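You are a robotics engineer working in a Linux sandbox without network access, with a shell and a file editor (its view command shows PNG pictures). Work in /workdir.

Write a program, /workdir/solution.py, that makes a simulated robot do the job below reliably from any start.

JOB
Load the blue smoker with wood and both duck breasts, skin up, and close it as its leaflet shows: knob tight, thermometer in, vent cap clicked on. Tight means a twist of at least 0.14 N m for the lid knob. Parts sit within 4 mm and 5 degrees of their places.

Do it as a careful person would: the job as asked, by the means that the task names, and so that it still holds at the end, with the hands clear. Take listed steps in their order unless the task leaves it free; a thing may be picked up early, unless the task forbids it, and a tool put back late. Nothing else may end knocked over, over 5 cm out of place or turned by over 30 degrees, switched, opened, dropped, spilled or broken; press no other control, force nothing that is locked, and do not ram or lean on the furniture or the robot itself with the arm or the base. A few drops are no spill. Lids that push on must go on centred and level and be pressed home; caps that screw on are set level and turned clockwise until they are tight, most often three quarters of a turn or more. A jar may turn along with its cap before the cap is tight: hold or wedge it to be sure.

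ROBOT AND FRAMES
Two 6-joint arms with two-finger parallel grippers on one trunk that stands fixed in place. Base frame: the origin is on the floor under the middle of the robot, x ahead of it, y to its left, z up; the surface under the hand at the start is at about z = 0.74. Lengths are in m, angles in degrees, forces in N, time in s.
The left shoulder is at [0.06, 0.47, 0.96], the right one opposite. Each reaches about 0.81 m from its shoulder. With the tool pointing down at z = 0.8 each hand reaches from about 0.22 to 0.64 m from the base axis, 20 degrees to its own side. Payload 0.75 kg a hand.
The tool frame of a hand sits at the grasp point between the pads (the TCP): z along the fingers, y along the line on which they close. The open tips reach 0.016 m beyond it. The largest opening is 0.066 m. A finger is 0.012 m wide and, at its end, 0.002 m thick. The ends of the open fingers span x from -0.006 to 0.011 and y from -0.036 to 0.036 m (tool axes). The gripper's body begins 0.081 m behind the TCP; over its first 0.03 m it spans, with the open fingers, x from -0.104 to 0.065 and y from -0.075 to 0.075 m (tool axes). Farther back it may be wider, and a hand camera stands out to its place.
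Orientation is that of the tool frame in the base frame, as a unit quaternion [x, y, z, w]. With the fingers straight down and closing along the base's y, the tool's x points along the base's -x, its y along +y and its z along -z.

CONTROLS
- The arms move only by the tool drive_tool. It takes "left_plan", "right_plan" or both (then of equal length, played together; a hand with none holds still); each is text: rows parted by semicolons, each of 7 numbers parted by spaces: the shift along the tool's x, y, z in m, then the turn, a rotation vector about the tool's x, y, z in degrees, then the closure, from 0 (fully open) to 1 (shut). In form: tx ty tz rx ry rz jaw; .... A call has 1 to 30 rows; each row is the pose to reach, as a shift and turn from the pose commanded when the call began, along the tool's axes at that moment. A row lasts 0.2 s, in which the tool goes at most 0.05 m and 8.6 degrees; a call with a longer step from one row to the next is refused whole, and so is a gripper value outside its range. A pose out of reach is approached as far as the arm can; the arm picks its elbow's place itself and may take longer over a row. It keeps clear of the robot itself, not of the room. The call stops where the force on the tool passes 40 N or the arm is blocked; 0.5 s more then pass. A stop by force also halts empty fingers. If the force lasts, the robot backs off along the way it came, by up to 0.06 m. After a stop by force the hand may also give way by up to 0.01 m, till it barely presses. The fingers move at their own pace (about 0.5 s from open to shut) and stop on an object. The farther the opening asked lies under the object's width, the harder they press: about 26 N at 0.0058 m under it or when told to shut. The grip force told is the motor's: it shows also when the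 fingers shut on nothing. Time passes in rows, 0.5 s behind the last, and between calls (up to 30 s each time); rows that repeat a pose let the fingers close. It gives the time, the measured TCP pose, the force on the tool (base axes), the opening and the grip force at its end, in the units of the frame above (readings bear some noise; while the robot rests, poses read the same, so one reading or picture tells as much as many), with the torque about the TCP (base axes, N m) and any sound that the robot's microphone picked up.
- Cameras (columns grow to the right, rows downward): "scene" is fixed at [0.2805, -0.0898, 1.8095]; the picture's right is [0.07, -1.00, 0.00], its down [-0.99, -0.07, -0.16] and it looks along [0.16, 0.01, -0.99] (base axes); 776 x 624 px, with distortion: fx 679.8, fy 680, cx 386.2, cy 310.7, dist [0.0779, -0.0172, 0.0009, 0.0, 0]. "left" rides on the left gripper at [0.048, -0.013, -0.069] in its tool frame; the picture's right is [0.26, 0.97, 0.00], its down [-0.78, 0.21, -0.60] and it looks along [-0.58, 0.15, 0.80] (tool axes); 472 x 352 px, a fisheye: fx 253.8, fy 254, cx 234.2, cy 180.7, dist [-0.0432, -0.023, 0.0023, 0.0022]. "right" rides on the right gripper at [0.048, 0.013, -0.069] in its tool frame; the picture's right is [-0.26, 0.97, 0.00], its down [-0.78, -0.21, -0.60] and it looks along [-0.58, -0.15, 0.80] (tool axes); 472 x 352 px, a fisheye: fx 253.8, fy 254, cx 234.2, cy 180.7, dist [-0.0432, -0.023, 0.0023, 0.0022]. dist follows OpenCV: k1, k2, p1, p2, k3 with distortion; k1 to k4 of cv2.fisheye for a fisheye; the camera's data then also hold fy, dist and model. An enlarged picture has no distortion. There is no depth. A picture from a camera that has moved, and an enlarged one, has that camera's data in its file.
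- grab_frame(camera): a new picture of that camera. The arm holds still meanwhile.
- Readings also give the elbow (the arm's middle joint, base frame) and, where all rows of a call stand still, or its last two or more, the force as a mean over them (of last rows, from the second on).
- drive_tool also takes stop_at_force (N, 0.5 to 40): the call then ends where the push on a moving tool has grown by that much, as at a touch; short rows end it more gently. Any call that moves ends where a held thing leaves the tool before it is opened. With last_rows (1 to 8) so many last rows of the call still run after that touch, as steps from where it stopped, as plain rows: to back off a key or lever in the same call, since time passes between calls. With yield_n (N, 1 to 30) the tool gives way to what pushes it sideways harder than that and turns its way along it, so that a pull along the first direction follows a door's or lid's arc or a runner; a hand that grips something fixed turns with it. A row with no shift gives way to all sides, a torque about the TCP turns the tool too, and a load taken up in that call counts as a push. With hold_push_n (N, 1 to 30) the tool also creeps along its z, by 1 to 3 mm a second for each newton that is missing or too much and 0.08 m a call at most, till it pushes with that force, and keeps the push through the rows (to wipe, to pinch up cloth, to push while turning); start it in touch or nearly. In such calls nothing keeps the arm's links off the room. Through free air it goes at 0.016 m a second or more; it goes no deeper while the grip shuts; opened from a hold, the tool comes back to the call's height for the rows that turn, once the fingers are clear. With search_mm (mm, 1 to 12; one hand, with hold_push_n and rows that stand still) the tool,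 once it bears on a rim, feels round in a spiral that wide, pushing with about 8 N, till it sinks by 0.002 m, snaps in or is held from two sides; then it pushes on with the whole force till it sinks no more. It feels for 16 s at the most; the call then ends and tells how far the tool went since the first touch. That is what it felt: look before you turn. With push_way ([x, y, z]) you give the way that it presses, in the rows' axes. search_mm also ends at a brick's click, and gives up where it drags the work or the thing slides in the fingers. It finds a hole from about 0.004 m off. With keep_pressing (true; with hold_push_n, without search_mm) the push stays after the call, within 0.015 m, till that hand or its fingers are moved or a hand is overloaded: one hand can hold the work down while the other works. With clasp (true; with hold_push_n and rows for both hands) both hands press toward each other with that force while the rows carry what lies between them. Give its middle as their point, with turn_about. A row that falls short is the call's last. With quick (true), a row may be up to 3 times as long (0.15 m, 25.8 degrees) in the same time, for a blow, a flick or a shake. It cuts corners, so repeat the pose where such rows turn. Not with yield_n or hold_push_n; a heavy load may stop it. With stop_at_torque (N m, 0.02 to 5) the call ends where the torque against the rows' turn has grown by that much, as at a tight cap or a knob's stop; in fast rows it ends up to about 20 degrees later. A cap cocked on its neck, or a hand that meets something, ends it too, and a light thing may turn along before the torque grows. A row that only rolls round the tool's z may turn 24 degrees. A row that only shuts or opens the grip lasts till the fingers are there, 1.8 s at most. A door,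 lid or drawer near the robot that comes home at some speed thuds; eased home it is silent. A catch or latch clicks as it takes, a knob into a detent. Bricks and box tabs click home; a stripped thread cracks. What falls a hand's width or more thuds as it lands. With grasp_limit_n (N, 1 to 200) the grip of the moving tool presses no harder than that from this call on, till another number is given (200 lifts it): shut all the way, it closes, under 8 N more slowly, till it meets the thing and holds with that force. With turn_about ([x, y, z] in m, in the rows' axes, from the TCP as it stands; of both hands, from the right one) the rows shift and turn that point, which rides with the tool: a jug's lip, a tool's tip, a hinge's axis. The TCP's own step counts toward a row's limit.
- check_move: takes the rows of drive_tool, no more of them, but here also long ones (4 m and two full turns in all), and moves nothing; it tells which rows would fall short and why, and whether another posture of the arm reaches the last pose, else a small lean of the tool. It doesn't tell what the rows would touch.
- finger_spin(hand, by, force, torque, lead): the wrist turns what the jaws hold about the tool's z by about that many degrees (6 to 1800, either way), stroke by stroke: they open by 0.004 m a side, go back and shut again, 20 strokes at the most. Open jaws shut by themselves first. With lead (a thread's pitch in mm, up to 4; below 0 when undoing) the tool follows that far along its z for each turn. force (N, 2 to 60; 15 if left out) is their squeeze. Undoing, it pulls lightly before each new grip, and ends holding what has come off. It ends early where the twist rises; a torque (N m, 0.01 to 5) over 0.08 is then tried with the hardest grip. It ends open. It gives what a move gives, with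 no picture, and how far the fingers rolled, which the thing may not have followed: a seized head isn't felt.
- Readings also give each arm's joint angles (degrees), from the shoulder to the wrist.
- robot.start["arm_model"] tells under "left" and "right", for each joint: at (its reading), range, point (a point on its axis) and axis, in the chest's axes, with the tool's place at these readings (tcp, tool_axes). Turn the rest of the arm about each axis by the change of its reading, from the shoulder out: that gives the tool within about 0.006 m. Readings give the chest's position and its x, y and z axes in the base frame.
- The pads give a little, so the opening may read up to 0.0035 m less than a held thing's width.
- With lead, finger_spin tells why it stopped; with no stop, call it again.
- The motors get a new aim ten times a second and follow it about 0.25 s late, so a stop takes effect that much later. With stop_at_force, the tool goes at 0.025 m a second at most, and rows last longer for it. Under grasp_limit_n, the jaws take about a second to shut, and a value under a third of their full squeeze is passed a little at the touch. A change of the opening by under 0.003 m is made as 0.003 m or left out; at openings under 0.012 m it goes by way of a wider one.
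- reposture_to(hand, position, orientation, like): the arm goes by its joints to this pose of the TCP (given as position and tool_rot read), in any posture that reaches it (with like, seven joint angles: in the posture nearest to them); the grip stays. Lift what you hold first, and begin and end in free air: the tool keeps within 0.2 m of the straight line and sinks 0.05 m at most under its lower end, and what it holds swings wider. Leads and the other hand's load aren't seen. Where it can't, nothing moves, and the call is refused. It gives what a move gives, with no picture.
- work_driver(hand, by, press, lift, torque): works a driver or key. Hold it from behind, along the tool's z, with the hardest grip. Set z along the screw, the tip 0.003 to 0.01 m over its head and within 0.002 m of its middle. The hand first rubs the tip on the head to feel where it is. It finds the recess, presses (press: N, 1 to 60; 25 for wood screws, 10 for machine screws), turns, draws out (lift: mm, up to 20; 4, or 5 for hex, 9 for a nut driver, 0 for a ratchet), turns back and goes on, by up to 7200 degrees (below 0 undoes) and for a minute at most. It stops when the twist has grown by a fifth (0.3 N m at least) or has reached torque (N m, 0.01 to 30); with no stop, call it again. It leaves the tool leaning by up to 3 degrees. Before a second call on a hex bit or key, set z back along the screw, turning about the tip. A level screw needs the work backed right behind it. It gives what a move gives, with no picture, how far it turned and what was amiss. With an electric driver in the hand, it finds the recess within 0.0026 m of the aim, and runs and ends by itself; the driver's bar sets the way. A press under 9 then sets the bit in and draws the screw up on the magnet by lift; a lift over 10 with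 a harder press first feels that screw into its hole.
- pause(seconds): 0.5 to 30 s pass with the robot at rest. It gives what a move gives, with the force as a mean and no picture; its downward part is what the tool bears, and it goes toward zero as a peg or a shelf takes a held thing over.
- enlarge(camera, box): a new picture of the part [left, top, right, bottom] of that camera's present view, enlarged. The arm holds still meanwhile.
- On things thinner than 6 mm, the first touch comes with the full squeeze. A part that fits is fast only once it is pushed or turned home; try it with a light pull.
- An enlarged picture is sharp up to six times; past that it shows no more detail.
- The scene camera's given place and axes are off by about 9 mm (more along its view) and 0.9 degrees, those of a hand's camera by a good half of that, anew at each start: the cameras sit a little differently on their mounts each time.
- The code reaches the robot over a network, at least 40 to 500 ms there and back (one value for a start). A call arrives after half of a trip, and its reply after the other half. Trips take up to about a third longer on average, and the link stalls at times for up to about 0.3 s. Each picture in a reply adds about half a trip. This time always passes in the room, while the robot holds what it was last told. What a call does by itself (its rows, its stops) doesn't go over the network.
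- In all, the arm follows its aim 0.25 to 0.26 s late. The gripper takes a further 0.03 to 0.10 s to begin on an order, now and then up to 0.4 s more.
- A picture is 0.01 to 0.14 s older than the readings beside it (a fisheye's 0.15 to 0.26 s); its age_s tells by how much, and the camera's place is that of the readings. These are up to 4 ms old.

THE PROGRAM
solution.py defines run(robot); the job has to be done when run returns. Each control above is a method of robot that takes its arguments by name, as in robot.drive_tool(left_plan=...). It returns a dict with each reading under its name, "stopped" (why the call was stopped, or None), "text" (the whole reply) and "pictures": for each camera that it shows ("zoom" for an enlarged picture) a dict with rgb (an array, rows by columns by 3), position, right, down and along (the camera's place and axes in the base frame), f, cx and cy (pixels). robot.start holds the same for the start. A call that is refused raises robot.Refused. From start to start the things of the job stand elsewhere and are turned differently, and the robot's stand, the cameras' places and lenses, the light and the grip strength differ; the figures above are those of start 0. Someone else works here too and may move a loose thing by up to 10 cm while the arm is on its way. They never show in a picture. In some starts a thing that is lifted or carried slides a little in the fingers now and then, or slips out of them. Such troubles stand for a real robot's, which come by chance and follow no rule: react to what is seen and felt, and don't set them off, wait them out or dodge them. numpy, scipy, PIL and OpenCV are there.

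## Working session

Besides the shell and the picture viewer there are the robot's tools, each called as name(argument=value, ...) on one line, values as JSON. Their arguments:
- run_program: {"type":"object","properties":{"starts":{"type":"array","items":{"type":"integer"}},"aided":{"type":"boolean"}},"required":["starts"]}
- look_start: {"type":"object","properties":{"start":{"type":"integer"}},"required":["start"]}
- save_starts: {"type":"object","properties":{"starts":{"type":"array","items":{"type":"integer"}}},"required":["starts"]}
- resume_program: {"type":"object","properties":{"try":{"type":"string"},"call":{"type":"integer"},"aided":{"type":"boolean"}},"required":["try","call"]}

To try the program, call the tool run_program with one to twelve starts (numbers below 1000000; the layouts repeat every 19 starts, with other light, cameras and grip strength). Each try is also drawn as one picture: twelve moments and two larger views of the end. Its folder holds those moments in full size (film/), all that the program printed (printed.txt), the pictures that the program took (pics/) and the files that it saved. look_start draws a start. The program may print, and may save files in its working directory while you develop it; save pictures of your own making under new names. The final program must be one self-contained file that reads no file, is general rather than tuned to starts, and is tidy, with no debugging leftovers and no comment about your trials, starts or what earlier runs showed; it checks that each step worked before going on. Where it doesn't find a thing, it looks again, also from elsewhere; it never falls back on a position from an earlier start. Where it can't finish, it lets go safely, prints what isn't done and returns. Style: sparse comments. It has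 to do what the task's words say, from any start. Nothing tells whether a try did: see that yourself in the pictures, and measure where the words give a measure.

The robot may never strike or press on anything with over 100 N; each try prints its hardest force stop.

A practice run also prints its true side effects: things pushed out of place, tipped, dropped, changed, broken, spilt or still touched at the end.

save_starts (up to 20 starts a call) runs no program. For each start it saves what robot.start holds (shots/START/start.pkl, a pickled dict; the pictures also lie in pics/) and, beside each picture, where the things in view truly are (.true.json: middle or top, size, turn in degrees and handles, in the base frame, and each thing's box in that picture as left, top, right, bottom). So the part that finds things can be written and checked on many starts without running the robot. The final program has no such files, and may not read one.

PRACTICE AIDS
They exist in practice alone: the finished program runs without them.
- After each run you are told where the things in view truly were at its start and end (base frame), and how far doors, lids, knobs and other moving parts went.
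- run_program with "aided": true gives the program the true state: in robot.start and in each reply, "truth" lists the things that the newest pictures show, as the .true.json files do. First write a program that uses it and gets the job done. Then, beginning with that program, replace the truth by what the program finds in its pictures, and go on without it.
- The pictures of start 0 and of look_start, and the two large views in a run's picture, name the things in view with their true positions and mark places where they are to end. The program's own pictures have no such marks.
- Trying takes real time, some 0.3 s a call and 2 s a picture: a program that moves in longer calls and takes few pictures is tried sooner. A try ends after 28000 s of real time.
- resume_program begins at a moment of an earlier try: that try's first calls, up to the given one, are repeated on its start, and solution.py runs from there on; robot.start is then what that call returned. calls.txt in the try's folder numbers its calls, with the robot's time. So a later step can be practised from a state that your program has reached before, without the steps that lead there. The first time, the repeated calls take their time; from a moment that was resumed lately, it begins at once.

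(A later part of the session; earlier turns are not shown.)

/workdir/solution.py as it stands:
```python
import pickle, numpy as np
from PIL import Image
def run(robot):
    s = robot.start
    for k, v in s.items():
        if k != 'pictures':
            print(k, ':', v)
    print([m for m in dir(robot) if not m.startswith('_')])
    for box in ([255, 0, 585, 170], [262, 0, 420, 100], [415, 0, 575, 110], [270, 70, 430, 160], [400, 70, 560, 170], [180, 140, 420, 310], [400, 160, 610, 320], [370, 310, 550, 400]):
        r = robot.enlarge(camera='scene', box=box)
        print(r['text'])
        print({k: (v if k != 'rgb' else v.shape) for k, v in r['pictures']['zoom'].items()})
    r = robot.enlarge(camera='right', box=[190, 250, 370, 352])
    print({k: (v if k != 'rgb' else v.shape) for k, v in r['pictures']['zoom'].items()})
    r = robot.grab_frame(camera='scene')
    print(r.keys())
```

View /workdir/dev/m0.png

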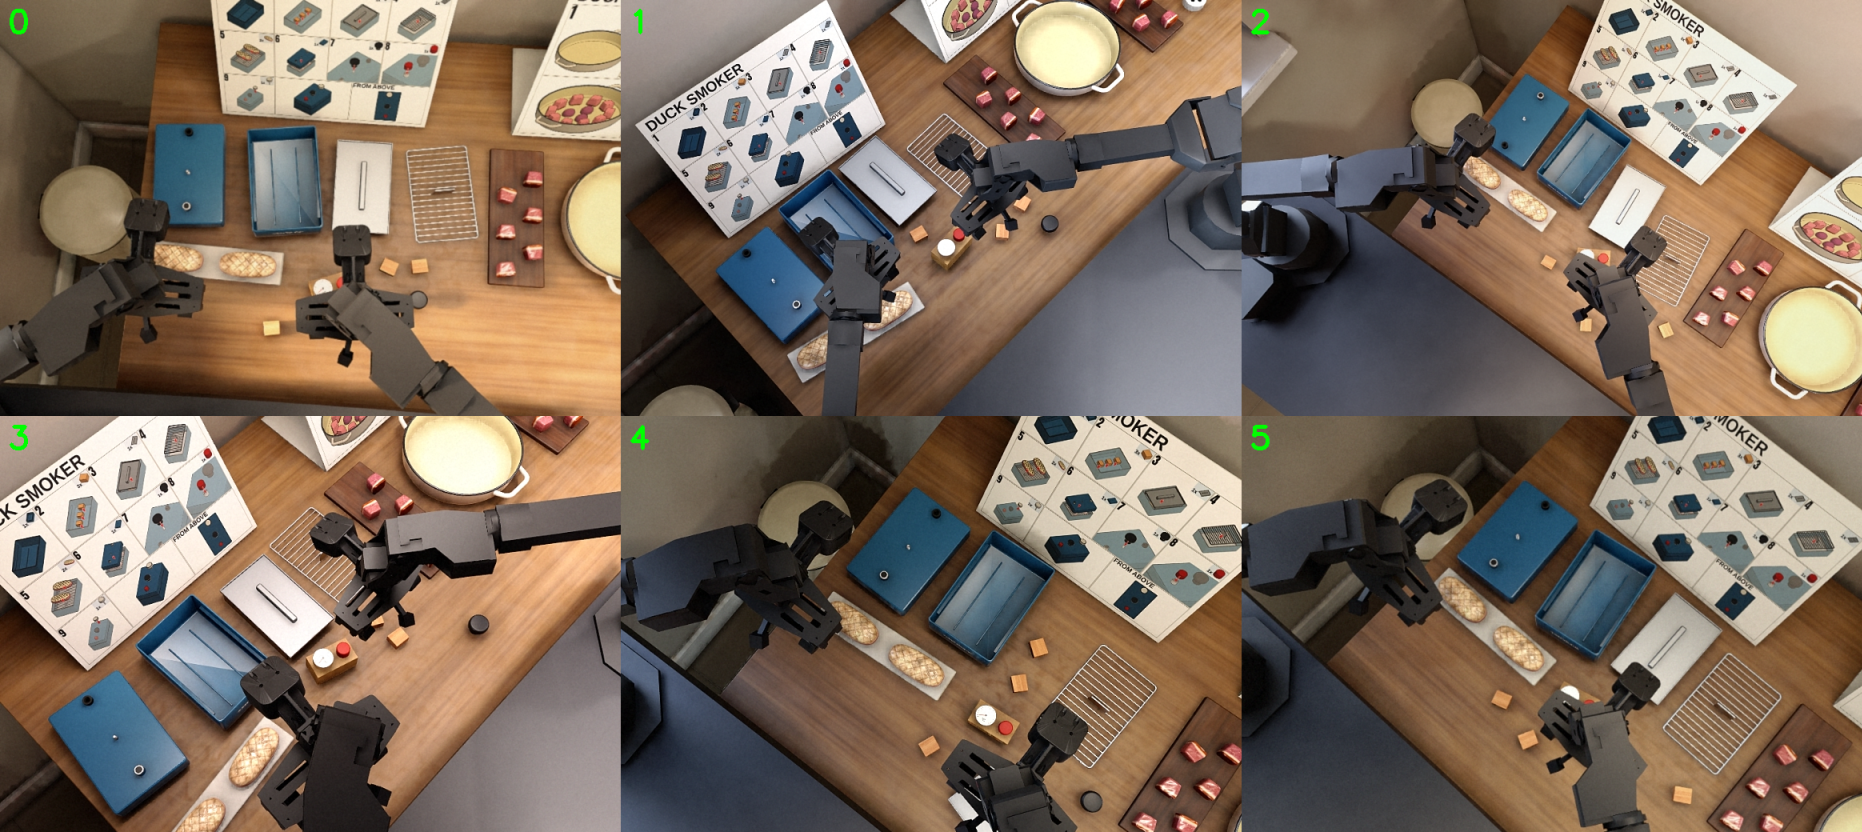

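View /workdir/dev/m1.png

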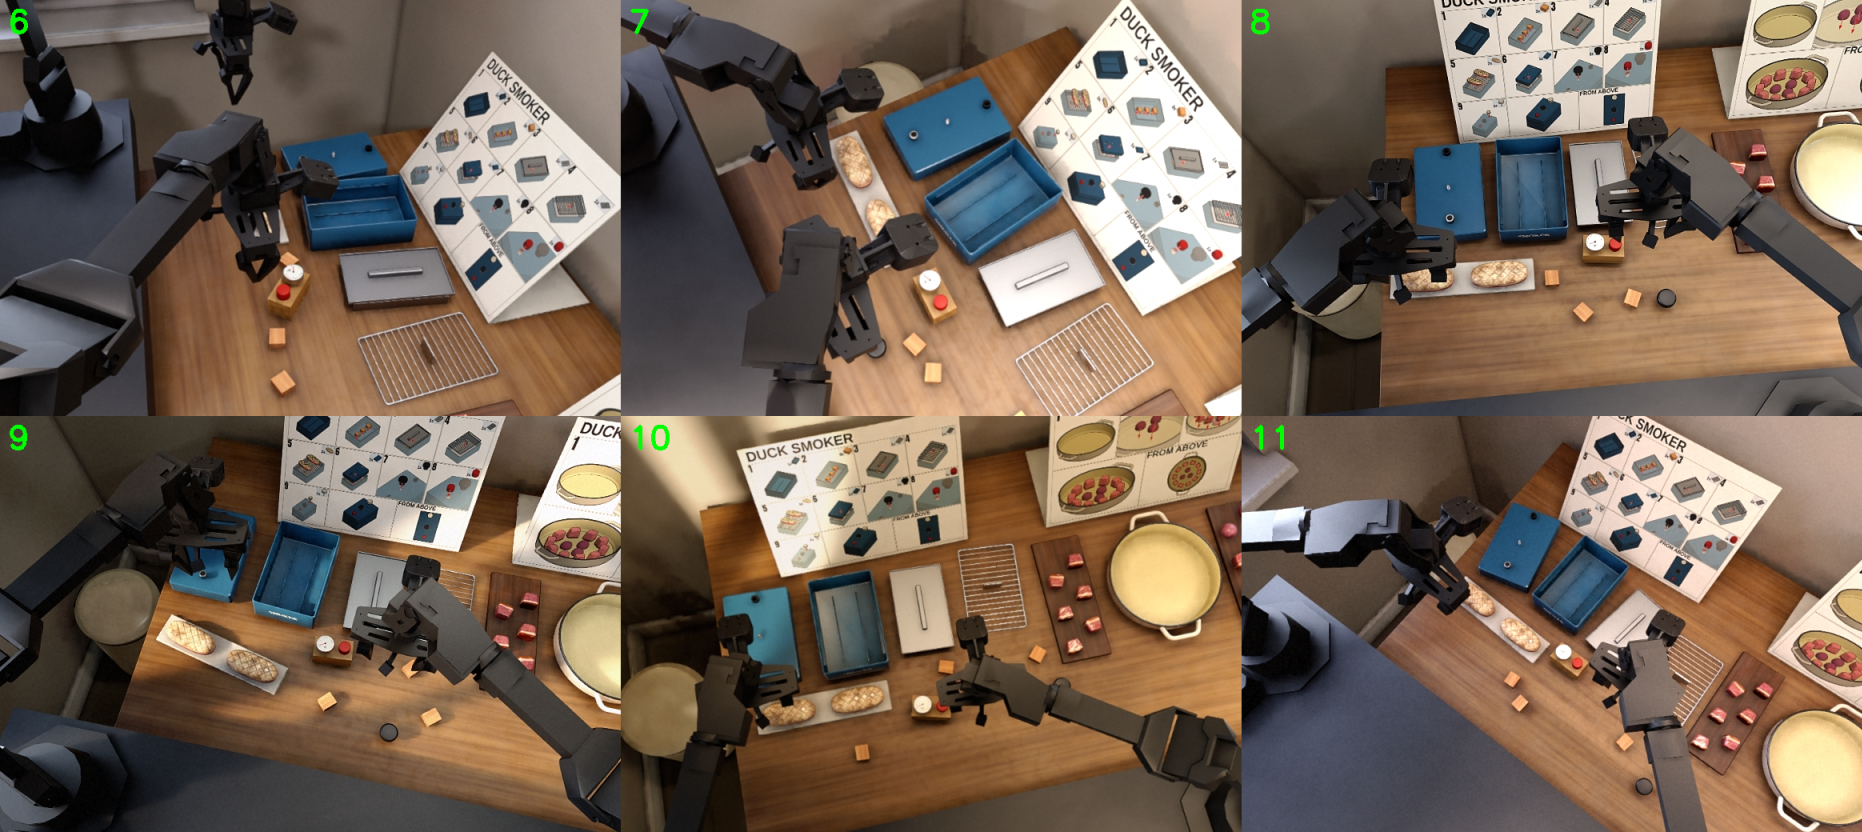

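View /workdir/dev/m2.png

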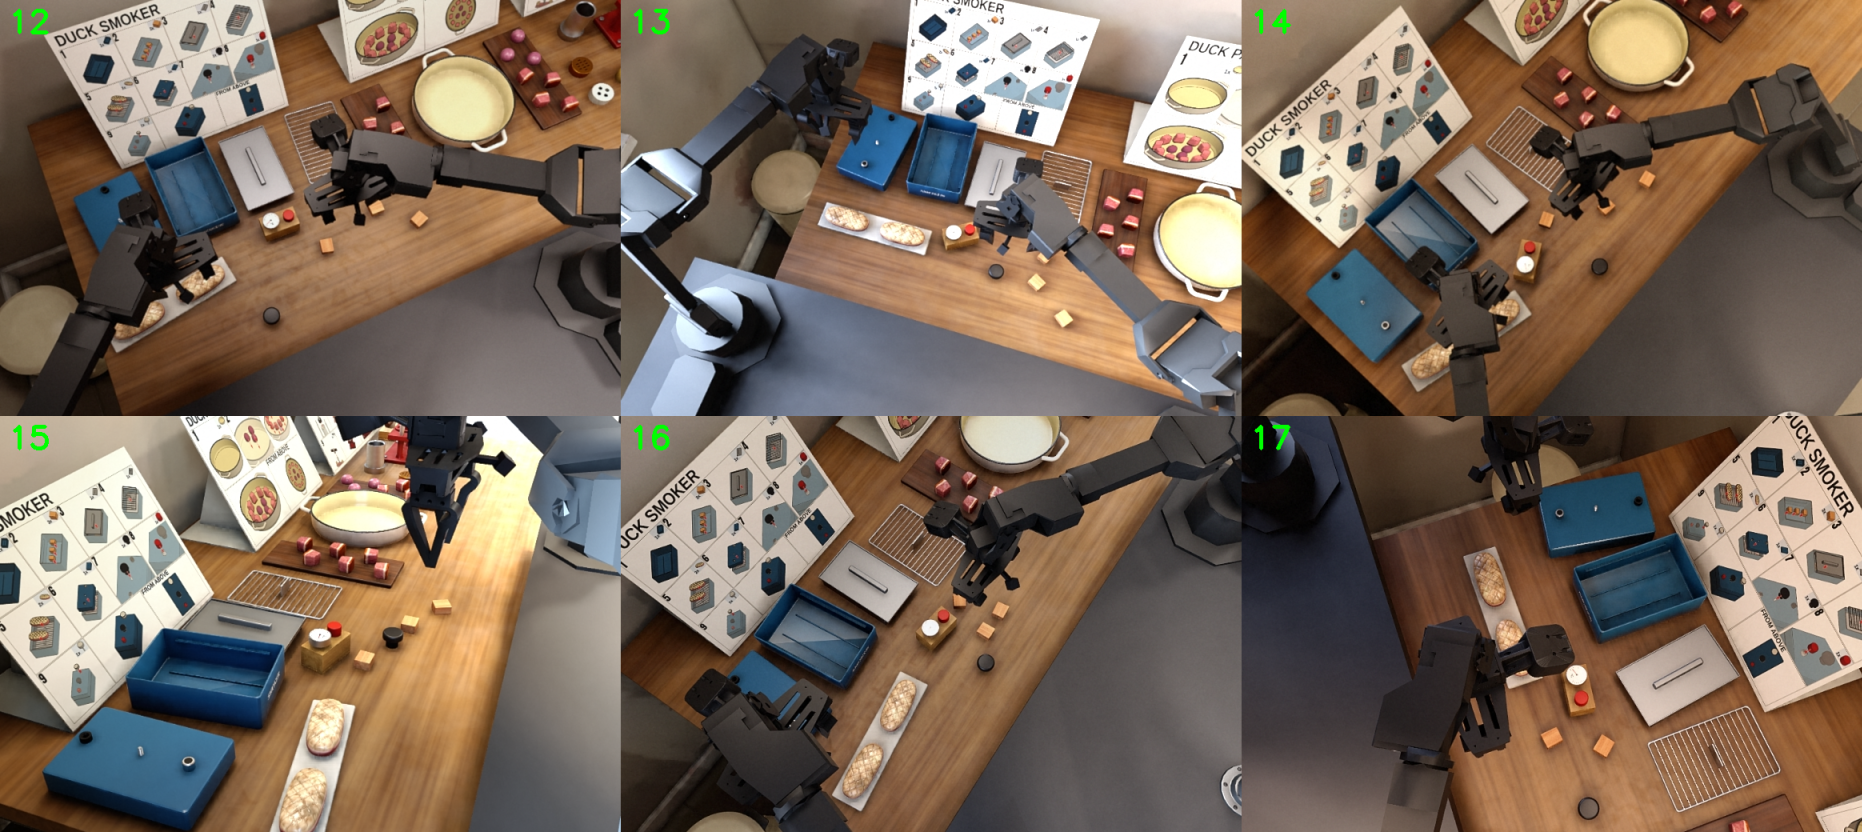

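```bash
cd /workdir && cat > dev/lay.py <<'EOF'
import json,glob
def truth(s):
    T=[]
    for c in ('scene','left','right'):
        for t in json.load(open(f'/workdir/shots/{s}/pics/000_{c}.true.json'))['things']:
            if not any(u['name']==t['name'] and u['centre']==t['centre'] for u in T): T.append(t)
    return T
if __name__=='__main__':
    names=set()
    for s in range(19):
        T=truth(s)
        short={'smoker pan':'pan','cherry wood block':'blk','drip guard':'grd','wire smoker grid':'grid','cured duck breast':'duck','smoker lid':'lid','lid thermometer':'th','lid knob':'knob','vent cap':'cap','thermometer stand':'stand','narrow meat board':'board'}
        print(s,' '.join(f"{short[t['name']]}({t['centre'][0]*1000:.0f},{t['centre'][1]*1000:.0f},{t['yaw']:.0f})" for t in T if t['name'] in short and short[t['name']] not in('stand','board')), 'z',T[0]['foot_top_z'][0])
        for t in T: names.add((t['name'],tuple(t['size']),tuple(t['foot_top_z']),tuple(k for k in t if k not in ('name','centre','size','yaw','tilt','foot_top_z','box'))))
    for n in sorted(names): print(n)
EOF
python3 dev/lay.py
```

```text
0 pan(594,-33,-82) blk(305,-28,-79) blk(445,-310,103) blk(440,-250,71) grd(597,-188,-90) grid(600,-352,-81) duck(428,173,-94) duck(424,29,-90) lid(596,158,-86) th(384,-121,-70) knob(378,-308,99) cap(397,-159,110) z 0.74
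1 pan(591,65,-91) blk(470,-51,79) blk(352,-181,134) blk(369,-258,-73) grd(602,-86,-89) grid(544,-238,-87) duck(424,248,-104) duck(395,107,-100) lid(589,232,-89) th(398,-60,-85) knob(295,-261,142) cap(402,-100,95) z 0.74
2 pan(603,77,-92) blk(347,-1,99) blk(378,-324,-120) blk(277,-161,34) grd(570,-80,-86) grid(528,-241,-82) duck(432,269,-92) duck(431,125,-88) lid(600,255,90) th(406,-68,-60) knob(298,-283,64) cap(427,-103,120) z 0.74
3 pan(587,66,-88) blk(383,-210,-95) blk(330,-76,-69) blk(439,-209,155) grd(583,-99,-91) grid(599,-250,-88) duck(394,267,-85) duck(412,125,-81) lid(591,262,-96) th(441,-72,-107) knob(294,-327,175) cap(429,-110,73) z 0.74
4 pan(610,64,-88) blk(331,-5,-20) blk(519,-69,-132) blk(594,-58,55) grd(305,-191,-16) grid(571,-202,-94) duck(425,245,-89) duck(433,102,-85) lid(597,242,-92) th(431,-53,-85) knob(424,-285,83) cap(434,-93,95) z 0.74
5 pan(599,115,-82) blk(339,116,110) blk(426,-236,125) blk(318,31,-24) grd(612,-48,-90) grid(592,-200,-91) duck(431,302,-92) duck(431,158,-88) lid(587,299,-87) th(421,24,-77) knob(325,-191,115) cap(430,-14,103) z 0.74
6 pan(589,183,-97) blk(375,-54,80) blk(431,106,125) blk(367,-139,-65) grd(608,16,-98) grid(606,-142,-87) duck(416,374,-93) duck(414,230,-89) lid(592,356,-87) th(426,38,-129) knob(344,-227,-109) cap(400,7,51) z 0.74
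7 pan(596,69,-81) blk(358,-97,112) blk(451,-285,-169) blk(365,-152,63) grd(604,-93,-94) grid(599,-249,-85) duck(410,262,-93) duck(406,118,-89) lid(597,245,-90) th(426,-21,-90) knob(298,-74,-139) cap(425,-61,90) z 0.74
8 pan(586,-45,-91) blk(399,-71,2) blk(344,-223,157) blk(325,-124,43) grd(593,-188,-90) grid(592,-342,-84) duck(416,175,-93) duck(414,31,-89) lid(596,120,-89) th(449,-158,-97) knob(337,-286,-13) cap(444,-198,83) z 0.74
9 pan(587,174,-95) blk(433,-103,140) blk(326,55,137) blk(339,-156,-48) grd(582,-1,-90) grid(589,-149,-91) duck(401,362,-106) duck(367,222,-102) lid(605,365,-92) th(431,82,-86) knob(287,-75,-60) cap(434,43,94) z 0.74
10 pan(593,182,-91) blk(465,-1,74) blk(325,206,-179) blk(452,-198,-40) grd(599,24,-93) grid(620,-139,-95) duck(438,340,-93) duck(435,196,-89) lid(603,366,-92) th(389,66,-104) knob(373,-228,-172) cap(379,27,76) z 0.74
11 pan(596,59,-92) blk(312,49,-174) blk(280,0,-4) blk(350,-242,172) grd(576,-100,-99) grid(549,-265,-90) duck(419,246,-95) duck(411,102,-91) lid(595,245,-77) th(427,-14,-92) knob(296,-327,75) cap(426,-54,88) z 0.74
12 pan(605,167,-89) blk(369,-54,169) blk(405,-194,-90) blk(340,-269,113) grd(604,16,-91) grid(615,-156,-95) duck(382,371,-84) duck(403,228,-80) lid(594,330,-84) th(457,40,-93) knob(275,119,153) cap(455,0,87) z 0.74
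13 pan(604,157,-88) blk(426,-151,155) blk(356,-145,-119) blk(290,-219,53) grd(589,12,-91) grid(618,-152,-90) duck(383,341,-92) duck(382,197,-88) lid(594,328,-98) th(406,74,-60) knob(352,-46,-124) cap(426,39,120) z 0.74
14 pan(603,168,-93) blk(355,-147,88) blk(433,-37,-65) blk(329,-257,-77) grd(585,6,-95) grid(570,-152,-86) duck(399,337,-106) duck(365,197,-102) lid(587,355,-92) th(390,77,-61) knob(276,-31,84) cap(409,42,119) z 0.74
15 pan(599,66,-82) blk(312,-303,30) blk(396,-91,-89) blk(353,-224,93) grd(615,-94,-89) grid(607,-253,-90) duck(376,236,-83) duck(398,94,-79) lid(597,255,-89) th(466,-65,-107) knob(368,-162,-32) cap(455,-104,73) z 0.74
16 pan(606,178,-85) blk(413,-64,129) blk(328,-35,4) blk(327,-93,99) grd(600,13,-90) grid(570,-133,-92) duck(369,344,-85) duck(387,201,-81) lid(597,347,-92) th(418,40,-98) knob(289,28,68) cap(413,0,82) z 0.74
17 pan(608,77,-90) blk(365,-125,10) blk(309,-303,-113) blk(444,-170,41) grd(611,-98,-81) grid(616,-251,91) duck(358,196,-93) duck(356,52,-89) lid(593,253,-99) th(439,-46,-99) knob(380,-258,130) cap(433,-86,81) z 0.74
18 pan(587,-32,-92) blk(336,23,103) blk(419,-367,-87) blk(431,-259,137) grd(597,-188,-90) grid(587,-348,-81) duck(431,152,-92) duck(431,8,-88) lid(590,167,-85) th(403,-147,-126) knob(305,-259,-52) cap(379,-179,54) z 0.74
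('cherry wood block', (0.032, 0.028, 0.017), (0.74, 0.757), ())
('cured duck breast', (0.112, 0.05, 0.026), (0.748, 0.774), ())
('drip guard', (0.112, 0.188, 0.037), (0.74, 0.777), ())
('lid knob', (0.036, 0.036, 0.028), (0.74, 0.768), ())
('lid thermometer', (0.036, 0.036, 0.053), (0.746, 0.799), ())
('narrow meat board', (0.28, 0.066, 0.008), (0.74, 0.748), ())
('smoked duck chunk', (0.032, 0.024, 0.026), (0.75, 0.774), ())
('smoker lid', (0.136, 0.206, 0.052), (0.74, 0.792), ())
('smoker pan', (0.136, 0.206, 0.062), (0.74, 0.802), ())
('thermometer stand', (0.08, 0.044, 0.04), (0.74, 0.78), ())
('vent cap', (0.024, 0.024, 0.017), (0.78, 0.797), ())
('wire smoker grid', (0.127, 0.197, 0.03), (0.74, 0.77), ())
```

look_start(start=2)

```text
clock: 0.0
left_position: [0.3102, 0.1711, 1.0855]
left_tool_rot: [0.001, 1.0, 0.004, -0.003]
left_contact_force: [0.3, -0.1, 0.8]
left_torque: [0.03, -0.04, 0.01]
left_gripper_width: 0.066
left_grip_force: 0.0
left_joint angles: [50.0, 6.7, 0.0, 76.8, 0.0, 97.2, 49.9]
left_elbow: [0.1199, 0.398, 1.2509]
right_position: [0.33, -0.1285, 1.0456]
right_tool_rot: [-0.001, 1.0, -0.005, -0.004]
right_contact_force: [-0.2, -0.2, 0.5]
right_torque: [-0.02, 0.02, -0.03]
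right_gripper_width: 0.066
right_grip_force: 0.1
right_joint angles: [51.6, 15.6, 0.0, 72.0, 0.1, 93.2, 51.5]
right_elbow: [0.1459, -0.3618, 1.2331]
chest position: [-0.0001, 0.0, 0.9599]
chest axes: [[1.0, 0.0, 0.0], [0.0, 1.0, 0.0], [0.0, 0.0, 1.0]]
pictures: runs/003_start2/pics/000_scene.png, runs/003_start2/pics/000_right.png, runs/003_start2/pics/000_left.png
```

look_start(start=4)

```text
clock: 0.0
left_position: [0.3588, 0.2164, 1.0582]
left_tool_rot: [0.0, 1.0, 0.004, -0.004]
left_contact_force: [0.5, -0.4, 0.2]
left_torque: [0.07, 0.05, 0.03]
left_gripper_width: 0.0661
left_grip_force: 0.0
left_joint angles: [40.4, 6.7, 0.0, 82.0, -0.1, 92.0, 40.3]
left_elbow: [0.132, 0.4088, 1.251]
right_position: [0.3349, -0.1145, 1.0447]
right_tool_rot: [-0.001, 1.0, -0.005, -0.005]
right_contact_force: [-0.3, -0.9, -0.8]
right_torque: [0.0, 0.01, 0.03]
right_gripper_width: 0.0661
right_grip_force: 0.0
right_joint angles: [52.3, 18.7, 0.0, 67.5, 0.0, 94.6, 52.2]
right_elbow: [0.153, -0.3491, 1.2249]
chest position: [-0.0001, 0.0001, 0.9601]
chest axes: [[1.0, 0.0, 0.0], [0.0, 1.0, 0.0], [0.0, 0.0, 1.0]]
pictures: runs/004_start4/pics/000_scene.png, runs/004_start4/pics/000_right.png, runs/004_start4/pics/000_left.png
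```

View /workdir/runs/003_start2/pics/000_scene.png

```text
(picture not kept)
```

View /workdir/runs/004_start4/pics/000_scene.png

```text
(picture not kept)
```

```bash
cd /workdir && cat > dev/x0.py <<'EOF'
import pickle, numpy as np, os, sys
from scipy.spatial.transform import Rotation as Rot
np.set_printoptions(precision=4, suppress=True, linewidth=160)
def proj(c, P):
    P=np.atleast_2d(P)-c['position']
    x,y,z=P@c['right'],P@c['down'],P@c['along']
    return np.c_[c['f']*x/z+c['cx'],c['f']*y/z+c['cy']]
def rows(p0,R0,p1,R1,jaw,step=0.04):
    d=R0.T@(p1-p0); rv=np.degrees(Rot.from_matrix(R0.T@R1).as_rotvec())
    n=int(max(1,np.ceil(np.linalg.norm(d)/step),np.ceil(np.linalg.norm(rv)/8)))
    return ';'.join(' '.join('%.5f'%v for v in [*(d*k/n),*(rv*k/n),jaw]) for k in range(1,n+1))
DOWN=np.diag([-1.,1,-1])
def run(robot):
    s=robot.start
    print(os.getcwd())
    out={'start':s}
    for h,sg in (('left',1),('right',-1)):
        p=np.array(s[h+'_position'])
        r=robot.drive_tool(**{h+'_plan':rows(p,DOWN,np.array([0.2,sg*0.75,1.1]),DOWN,0)}) if 0 else robot.reposture_to(hand=h,position=[0.3,sg*0.62,1.08],orientation=[0,1,0,0])
        print(r['text']); print(r.keys())
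    r=robot.drive_tool(left_plan='0 0 0.01 0 0 0 0'); print(r['text']); print(r.keys(), r.get('pictures',{}).keys())
    r=robot.grab_frame(camera='scene'); out['full']=r
    c=r['pictures']['scene']
    for t in r['truth']:
        if 'chunk' in t['name']: continue
        u=proj(c,t['centre'])[0]
        w=max(65,c['f']*max(t['size'])*0.7/np.linalg.norm(c['position']-t['centre']))
        box=[int(max(0,u[0]-w)),int(max(0,u[1]-w*.8)),int(min(776,u[0]+w)),int(min(624,u[1]+w*.8))]
        if 'block' in t['name'] and any('block' in k for k in out): continue
        if t['name'] in ('lid thermometer','vent cap','narrow meat board'): continue
        z=robot.enlarge(camera='scene',box=box); out[t['name']]=z; print(t['name'],box)
    pickle.dump(out,open('out.pkl','wb'))
EOF
cp dev/x0.py solution.py
```

```text
(no output)
```

run_program(starts=[15], aided=true)

```text
start 15: the program ran to its end; ended at 10 s after 13 calls; force stops 0; side effects: none; picture: runs/005_start15/film.png
truly, at the start (base frame, m): smoker pan middle [0.599, 0.066, 0.771], turned -82.0 degrees; cherry wood block middle [0.312, -0.303, 0.748], turned 30.0 degrees; cherry wood block middle [0.396, -0.091, 0.748], turned -89.0 degrees; cherry wood block middle [0.353, -0.224, 0.748], turned 93.0 degrees; drip guard middle [0.615, -0.094, 0.758], turned -89.0 degrees; wire smoker grid middle [0.607, -0.253, 0.755], turned -90.0 degrees; cured duck breast middle [0.376, 0.236, 0.761], turned -83.0 degrees; cured duck breast middle [0.398, 0.094, 0.761], turned -79.0 degrees; smoker lid middle [0.597, 0.255, 0.766], turned -89.0 degrees; lid thermometer middle [0.466, -0.065, 0.772], turned -107.0 degrees; lid knob middle [0.368, -0.162, 0.754], turned -32.0 degrees;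 vent cap middle [0.455, -0.104, 0.788], turned 73.0 degrees; thermometer stand middle [0.461, -0.082, 0.76], turned -107.0 degrees; narrow meat board middle [0.387, 0.165, 0.744], turned -81.0 degrees; smoked duck chunk middle [0.449, -0.374, 0.762], turned 99.0 degrees; smoked duck chunk middle [0.523, -0.374, 0.762], turned 90.0 degrees
truly, at the end (base frame, m): smoker pan middle [0.599, 0.066, 0.771], turned -82.0 degrees; cherry wood block middle [0.312, -0.303, 0.748], turned 30.0 degrees; cherry wood block middle [0.396, -0.091, 0.748], turned -89.0 degrees; cherry wood block middle [0.353, -0.224, 0.748], turned 93.0 degrees; drip guard middle [0.615, -0.094, 0.758], turned -89.0 degrees; wire smoker grid middle [0.607, -0.253, 0.755], turned -90.0 degrees; cured duck breast middle [0.376, 0.236, 0.761], turned -83.0 degrees; cured duck breast middle [0.398, 0.094, 0.761], turned -79.0 degrees; smoker lid middle [0.597, 0.255, 0.766], turned -89.0 degrees; lid thermometer middle [0.466, -0.065, 0.772], turned -107.0 degrees; lid knob middle [0.368, -0.162, 0.754], turned -32.0 degrees; vent cap middle [0.455, -0.104, 0.788], turned 73.0 degrees; smoked duck chunk middle [0.486, -0.426, 0.762], turned -81.0 degrees; small enamel pan middle [0.56, -0.6, 0.762], turned -90.0 degrees; smoked duck chunk middle [0.449, -0.374, 0.762], turned 99.0 degrees; smoked duck chunk middle [0.56, -0.426, 0.762], turned 84.0 degrees
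 0.1
left_joint angles: [-31.9, -13.1, 0.0, 101.7, 0.0, 92.8, -31.9]
left_elbow: [0.0519, 0.465, 1.2661]
right_position: [0.3035, -0.6213, 1.0724]
right_tool_rot: [0.002, 1.0, 0.006, -0.009]
right_contact_force: [10.5, -5.6, 4.7]
right_torque: [-0.05, -0.15, -0.01]
right_gripper_width: 0.0659
right_grip_force: 0.1
right_joint angles: [-31.9, -12.9, 0.0, 101.6, 0.1, 92.5, -31.7]
right_elbow: [0.053, -0.4649, 1.2659]
chest position: [-0.0002, -0.0001, 0.9601]
chest axes: [[1.0, -0.0001, 0.0], [0.0001, 1.0, 0.0], [0.0, 0.0, 1.0]]
dict_keys(['stopped', 'text', 'clock', 'left_position', 'left_tool_rot', 'left_contact_force', 'left_torque', 'left_gripper_width', 'left_grip_force', 'left_joint angles', 'left_elbow', 'right_position', 'right_tool_rot', 'right_contact_force', 'right_torque', 'right_gripper_width', 'right_grip_force', 'right_joint angles', 'right_elbow', 'chest position', 'chest axes', 'truth', 'pictures'])
clock: 6.3
left_position: [0.3022, 0.6212, 1.0643]
left_tool_rot: [0.0, 1.0, -0.006, -0.01]
left_contact_force: [10.1, 6.3, 6.2]
left_torque: [-0.19, 0.23, 0.05]
left_gripper_width: 0.0659
left_grip_force: 0.0
left_joint angles: [-32.0, -13.1, 0.0, 103.4, 0.0, 91.0, -32.0]
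left_elbow: [0.0519, 0.465, 1.2661]
right_position: [0.3031, -0.6214, 1.0722]
right_tool_rot: [0.002, 1.0, 0.007, -0.009]
right_contact_force: [10.7, -5.6, 3.2]
right_torque: [-0.09, -0.11, -0.01]
right_gripper_width: 0.0659
right_grip_force: 0.2
right_joint angles: [-32.0, -12.9, 0.0, 101.7, 0.1, 92.5, -31.8]
right_elbow: [0.0521, -0.4652, 1.2661]
left joints allow a turn about the tool's z of: [140.0, -200.0]
chest position: [-0.0002, -0.0001, 0.9601]
chest axes: [[1.0, 0.0, 0.0], [0.0, 1.0, 0.0], [0.0, 0.0, 1.0]]
dict_keys(['stopped', 'text', 'clock', 'left_position', 'left_tool_rot', 'left_contact_force', 'left_torque', 'left_gripper_width', 'left_grip_force', 'left_joint angles', 'left_elbow', 'right_position', 'right_tool_rot', 'right_contact_force', 'right_torque', 'right_gripper_width', 'right_grip_force', 'right_joint angles', 'right_elbow', "left joints allow a turn about the tool's z of", 'chest position', 'chest axes', 'truth', 'pictures']) dict_keys([])
smoker pan [142, 251, 373, 436]
cherry wood block [481, 202, 611, 306]
drip guard [209, 207, 396, 356]
wire smoker grid [263, 160, 439, 301]
cured duck breast [300, 438, 453, 560]
cured duck breast [335, 348, 471, 457]
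smoker lid [45, 348, 305, 556]
lid knob [421, 241, 551, 345]
small enamel pan [337, 56, 555, 230]
```

```bash
cd /workdir && ls runs/005_start15 runs/005_start15/pics; head -3 runs/005_start15/printed.txt; cat > dev/sheet.py <<'EOF'
import sys, cv2, numpy as np
def sheet(files, out, cols=3, w=600):
    ims=[]
    for f in files:
        im=cv2.imread(f) if isinstance(f,str) else f
        im=cv2.resize(im,(w,int(round(im.shape[0]*w/im.shape[1]))),interpolation=cv2.INTER_AREA if im.shape[1]>w else cv2.INTER_CUBIC)
        if isinstance(f,str): cv2.putText(im,f.split('/')[-1][:-4],(4,16),0,0.5,(0,255,0),1)
        ims.append(im)
    H=max(i.shape[0] for i in ims)
    ims=[np.pad(i,((0,H-i.shape[0]),(0,0),(0,0))) for i in ims]
    while len(ims)%cols: ims.append(ims[0]*0)
    cv2.imwrite(out,np.vstack([np.hstack(ims[k:k+cols]) for k in range(0,len(ims),cols)]))
if __name__=='__main__':
    sheet(sys.argv[3:],'/workdir/dev/v.png',int(sys.argv[1]),int(sys.argv[2]))
EOF
P=runs/005_start15/pics; python3 dev/sheet.py 3 640 $(ls $P/*.png | grep -v 000_ | head -9)
```

```text
runs/005_start15:
calls.txt
film
film.png
out.pkl
pics
printed.txt
solution.py

runs/005_start15/pics:
000_left.json
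000_left.png
000_right.json
000_right.png
000_scene.json
000_scene.png
005_scene.json
005_scene.png
006_zoom.json
006_zoom.png
007_zoom.json
007_zoom.png
008_zoom.json
008_zoom.png
009_zoom.json
009_zoom.png
010_zoom.json
010_zoom.png
011_zoom.json
011_zoom.png
012_zoom.json
012_zoom.png
013_zoom.json
013_zoom.png
014_zoom.json
014_zoom.png
/workdir/runs/005_start15
clock: 2.7
left_position: [0.3029, 0.6199, 1.0736]
```

View /workdir/dev/v.png

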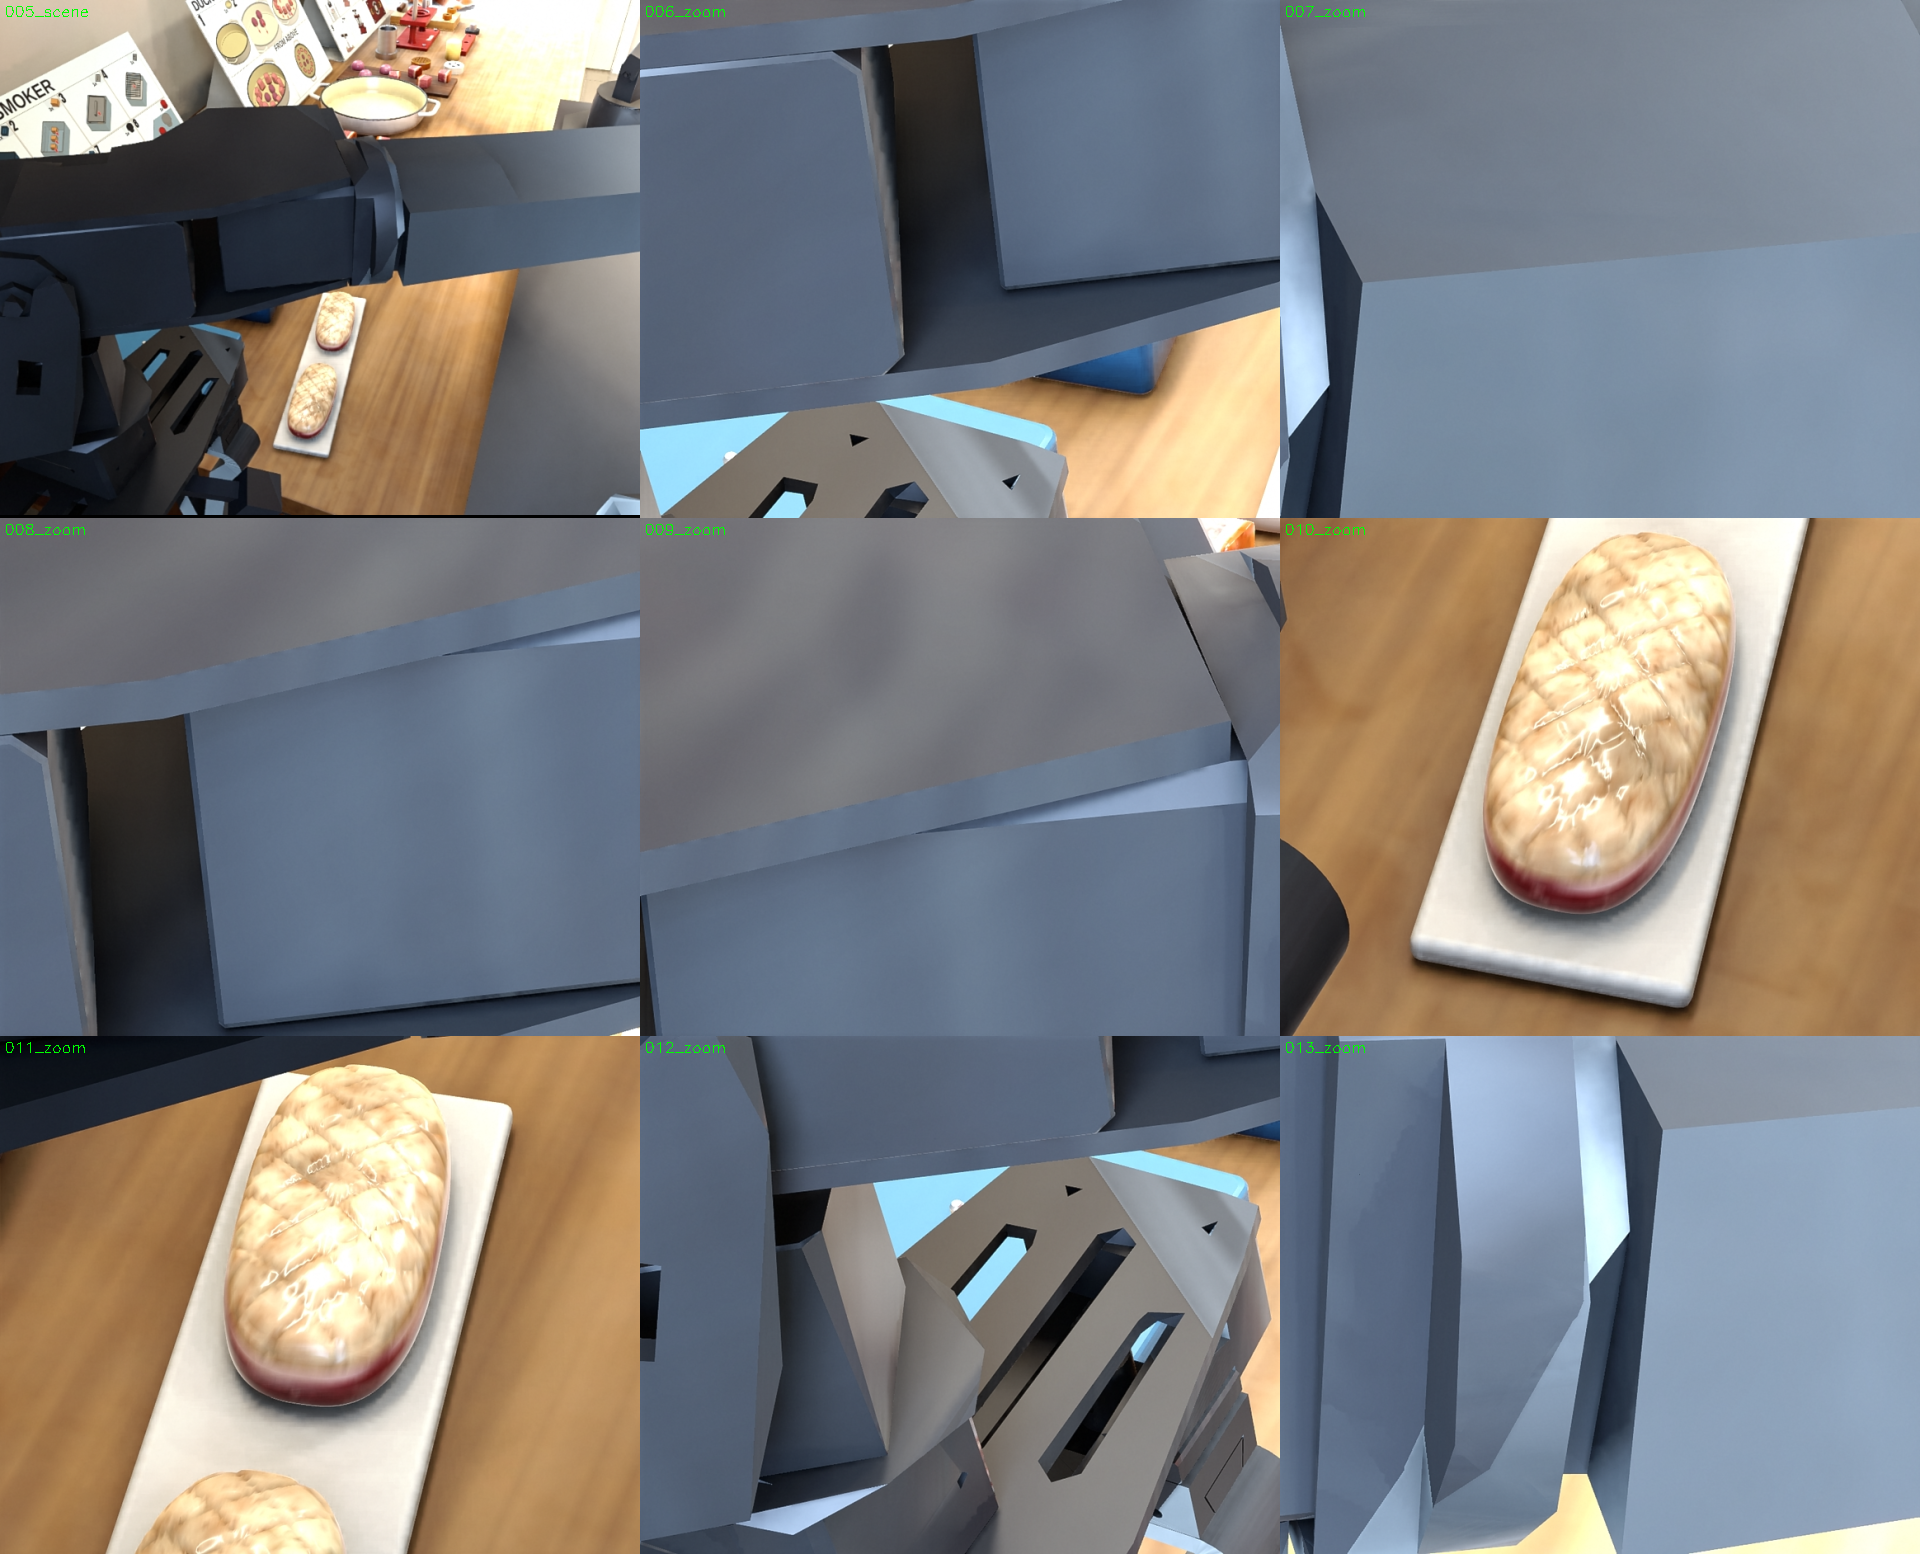

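```bash
cd /workdir && python3 - <<'EOF'
s=open('dev/x0.py').read()
a=s.index("    for h,sg in"); b=s.index("    r=robot.grab_frame")
s=s[:a]+'''    for h,sg in (('left',1),('right',-1)):
        R=Rot.from_euler('z',-sg*90,degrees=True).as_matrix()@DOWN
        r=robot.reposture_to(hand=h,position=[0.05,sg*0.2,1.03],orientation=list(Rot.from_matrix(R).as_quat()))
        print(r[h+'_position'],r[h+'_joint angles'],r['stopped'])
'''+s[b:]
s=s.replace("if 'chunk' in t['name']: continue","if 'chunk' in t['name'] or 'enamel' in t['name']: continue")
s=s.replace("    pickle.dump","""    for k,P in enumerate(([0.80,0.02,0.93],[0.80,0.12,0.93],[0.77,0.12,0.85],[0.80,-0.08,0.93])):
        u=proj(c,np.array(P)+[0,[t for t in r['truth'] if t['name']=='smoker pan'][0]['centre'][1]-0.066,0])[0]; w=65
        box=[int(max(0,u[0]-w)),int(max(0,u[1]-w*.8)),int(min(776,u[0]+w)),int(min(624,u[1]+w*.8))]
        try: out['leaf%d'%k]=robot.enlarge(camera='scene',box=box)
        except Exception as e: print(e)
    pickle.dump""")
open('dev/x0.py','w').write(s)
EOF
cp dev/x0.py solution.py
```

```text
(no output)
```

run_program(starts=[15,3], aided=true)

```text
start 15: the program ran to its end; ended at 9 s after 15 calls; force stops 0; side effects: none; picture: runs/006_start15/film.png
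truly, at the start (base frame, m): smoker pan middle [0.599, 0.066, 0.771], turned -82.0 degrees; cherry wood block middle [0.312, -0.303, 0.748], turned 30.0 degrees; cherry wood block middle [0.396, -0.091, 0.748], turned -89.0 degrees; cherry wood block middle [0.353, -0.224, 0.748], turned 93.0 degrees; drip guard middle [0.615, -0.094, 0.758], turned -89.0 degrees; wire smoker grid middle [0.607, -0.253, 0.755], turned -90.0 degrees; cured duck breast middle [0.376, 0.236, 0.761], turned -83.0 degrees; cured duck breast middle [0.398, 0.094, 0.761], turned -79.0 degrees; smoker lid middle [0.597, 0.255, 0.766], turned -89.0 degrees; lid thermometer middle [0.466, -0.065, 0.772], turned -107.0 degrees; lid knob middle [0.368, -0.162, 0.754], turned -32.0 degrees; vent cap middle [0.455, -0.104, 0.788], turned 73.0 degrees; thermometer stand middle [0.461, -0.082, 0.76], turned -107.0 degrees; narrow meat board middle [0.387, 0.165, 0.744], turned -81.0 degrees; smoked duck chunk middle [0.449, -0.374, 0.762], turned 99.0 degrees; smoked duck chunk middle [0.523, -0.374, 0.762], turned 90.0 degrees
truly, at the end (base frame, m): smoker pan middle [0.599, 0.066, 0.771], turned -82.0 degrees; cherry wood block middle [0.312, -0.303, 0.748], turned 30.0 degrees; cherry wood block middle [0.396, -0.091, 0.748], turned -89.0 degrees; cherry wood block middle [0.353, -0.224, 0.748], turned 93.0 degrees; drip guard middle [0.615, -0.094, 0.758], turned -89.0 degrees; wire smoker grid middle [0.607, -0.253, 0.755], turned -90.0 degrees; cured duck breast middle [0.376, 0.236, 0.761], turned -83.0 degrees; cured duck breast middle [0.398, 0.094, 0.761], turned -79.0 degrees; smoker lid middle [0.597, 0.255, 0.766], turned -89.0 degrees; lid thermometer middle [0.466, -0.065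, 0.772], turned -107.0 degrees; lid knob middle [0.368, -0.162, 0.754], turned -32.0 degrees; vent cap middle [0.455, -0.104, 0.788], turned 73.0 degrees; narrow meat board middle [0.387, 0.165, 0.744], turned -81.0 degrees
/workdir/runs/006_start15
[0.0501, 0.1979, 1.0242] [92.0, -14.9, 0.0, 112.8, 0.0, 83.6, 2.5] None
[0.0507, -0.1985, 1.0228] [91.8, -14.7, 0.0, 112.9, 0.1, 83.8, 2.2] None
smoker pan [142, 251, 373, 436]
cherry wood block [481, 202, 611, 306]
drip guard [209, 207, 396, 356]
wire smoker grid [263, 160, 439, 301]
cured duck breast [300, 438, 453, 560]
cured duck breast [335, 348, 471, 457]
smoker lid [45, 348, 305, 556]
lid knob [421, 241, 551, 345]

start 3: the program ran to its end; ended at 6 s after 15 calls; force stops 0; side effects: none; picture: runs/006_start3/film.png
truly, at the start (base frame, m): smoker pan middle [0.587, 0.066, 0.771], turned -88.0 degrees; cherry wood block middle [0.383, -0.21, 0.748], turned -95.0 degrees; cherry wood block middle [0.33, -0.076, 0.748], turned -69.0 degrees; cherry wood block middle [0.439, -0.209, 0.748], turned 155.0 degrees; drip guard middle [0.583, -0.099, 0.758], turned -91.0 degrees; wire smoker grid middle [0.599, -0.25, 0.755], turned -88.0 degrees; cured duck breast middle [0.394, 0.267, 0.761], turned -85.0 degrees; cured duck breast middle [0.412, 0.125, 0.761], turned -81.0 degrees; smoker lid middle [0.591, 0.262, 0.766], turned -96.0 degrees; lid thermometer middle [0.441, -0.072, 0.772], turned -107.0 degrees; lid knob middle [0.294, -0.327, 0.754], turned 175.0 degrees; vent cap middle [0.429, -0.11, 0.788], turned 73.0 degrees; thermometer stand middle [0.436, -0.089, 0.76], turned -107.0 degrees; smoked duck chunk middle [0.449, -0.374, 0.762], turned 99.0 degrees; smoked duck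 chunk middle [0.523, -0.374, 0.762], turned 90.0 degrees; narrow meat board middle [0.403, 0.196, 0.744], turned -83.0 degrees
truly, at the end (base frame, m): smoker pan middle [0.587, 0.066, 0.771], turned -88.0 degrees; cherry wood block middle [0.383, -0.21, 0.748], turned -95.0 degrees; cherry wood block middle [0.33, -0.076, 0.748], turned -69.0 degrees; cherry wood block middle [0.439, -0.209, 0.748], turned 155.0 degrees; drip guard middle [0.583, -0.099, 0.758], turned -91.0 degrees; wire smoker grid middle [0.599, -0.25, 0.755], turned -88.0 degrees; cured duck breast middle [0.394, 0.267, 0.761], turned -85.0 degrees; cured duck breast middle [0.412, 0.125, 0.761], turned -81.0 degrees; smoker lid middle [0.591, 0.262, 0.766], turned -96.0 degrees; lid thermometer middle [0.441, -0.072, 0.772], turned -107.0 degrees; lid knob middle [0.294, -0.327, 0.754], turned 175.0 degrees; vent cap middle [0.429, -0.11, 0.788], turned 73.0 degrees; narrow meat board middle [0.403, 0.196, 0.744], turned -83.0 degrees
/workdir/runs/006_start3
[0.0515, 0.1978, 1.0235] [91.7, -14.8, 0.0, 112.9, 0.1, 83.6, 2.2] None
[0.0512, -0.1982, 1.0235] [91.9, -15.1, 0.0, 113.2, -0.1, 83.2, 2.6] None
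smoker pan [169, 222, 368, 381]
cherry wood block [437, 223, 567, 327]
drip guard [267, 165, 441, 304]
wire smoker grid [329, 98, 502, 236]
cured duck breast [189, 451, 319, 555]
cured duck breast [258, 365, 388, 469]
smoker lid [60, 315, 260, 475]
lid knob [534, 209, 664, 313]
```

```bash
cd /workdir && P=runs/006_start15/pics; ls $P | grep png | tr '\n' ' '; python3 dev/sheet.py 2 700 $P/003_scene.png $P/004_zoom.png $P/006_zoom.png $P/007_zoom.png $P/010_zoom.png $P/011_zoom.png; cp dev/v.png dev/v1.png;  P=runs/006_start3/pics; python3 dev/sheet.py 2 600 $P/012_zoom.png $P/013_zoom.png $P/014_zoom.png $P/003_scene.png
```

```text
000_left.png 000_right.png 000_scene.png 003_scene.png 004_zoom.png 005_zoom.png 006_zoom.png 007_zoom.png 008_zoom.png 009_zoom.png 010_zoom.png 011_zoom.png 012_zoom.png 013_zoom.png 014_zoom.png 015_zoom.png 
```

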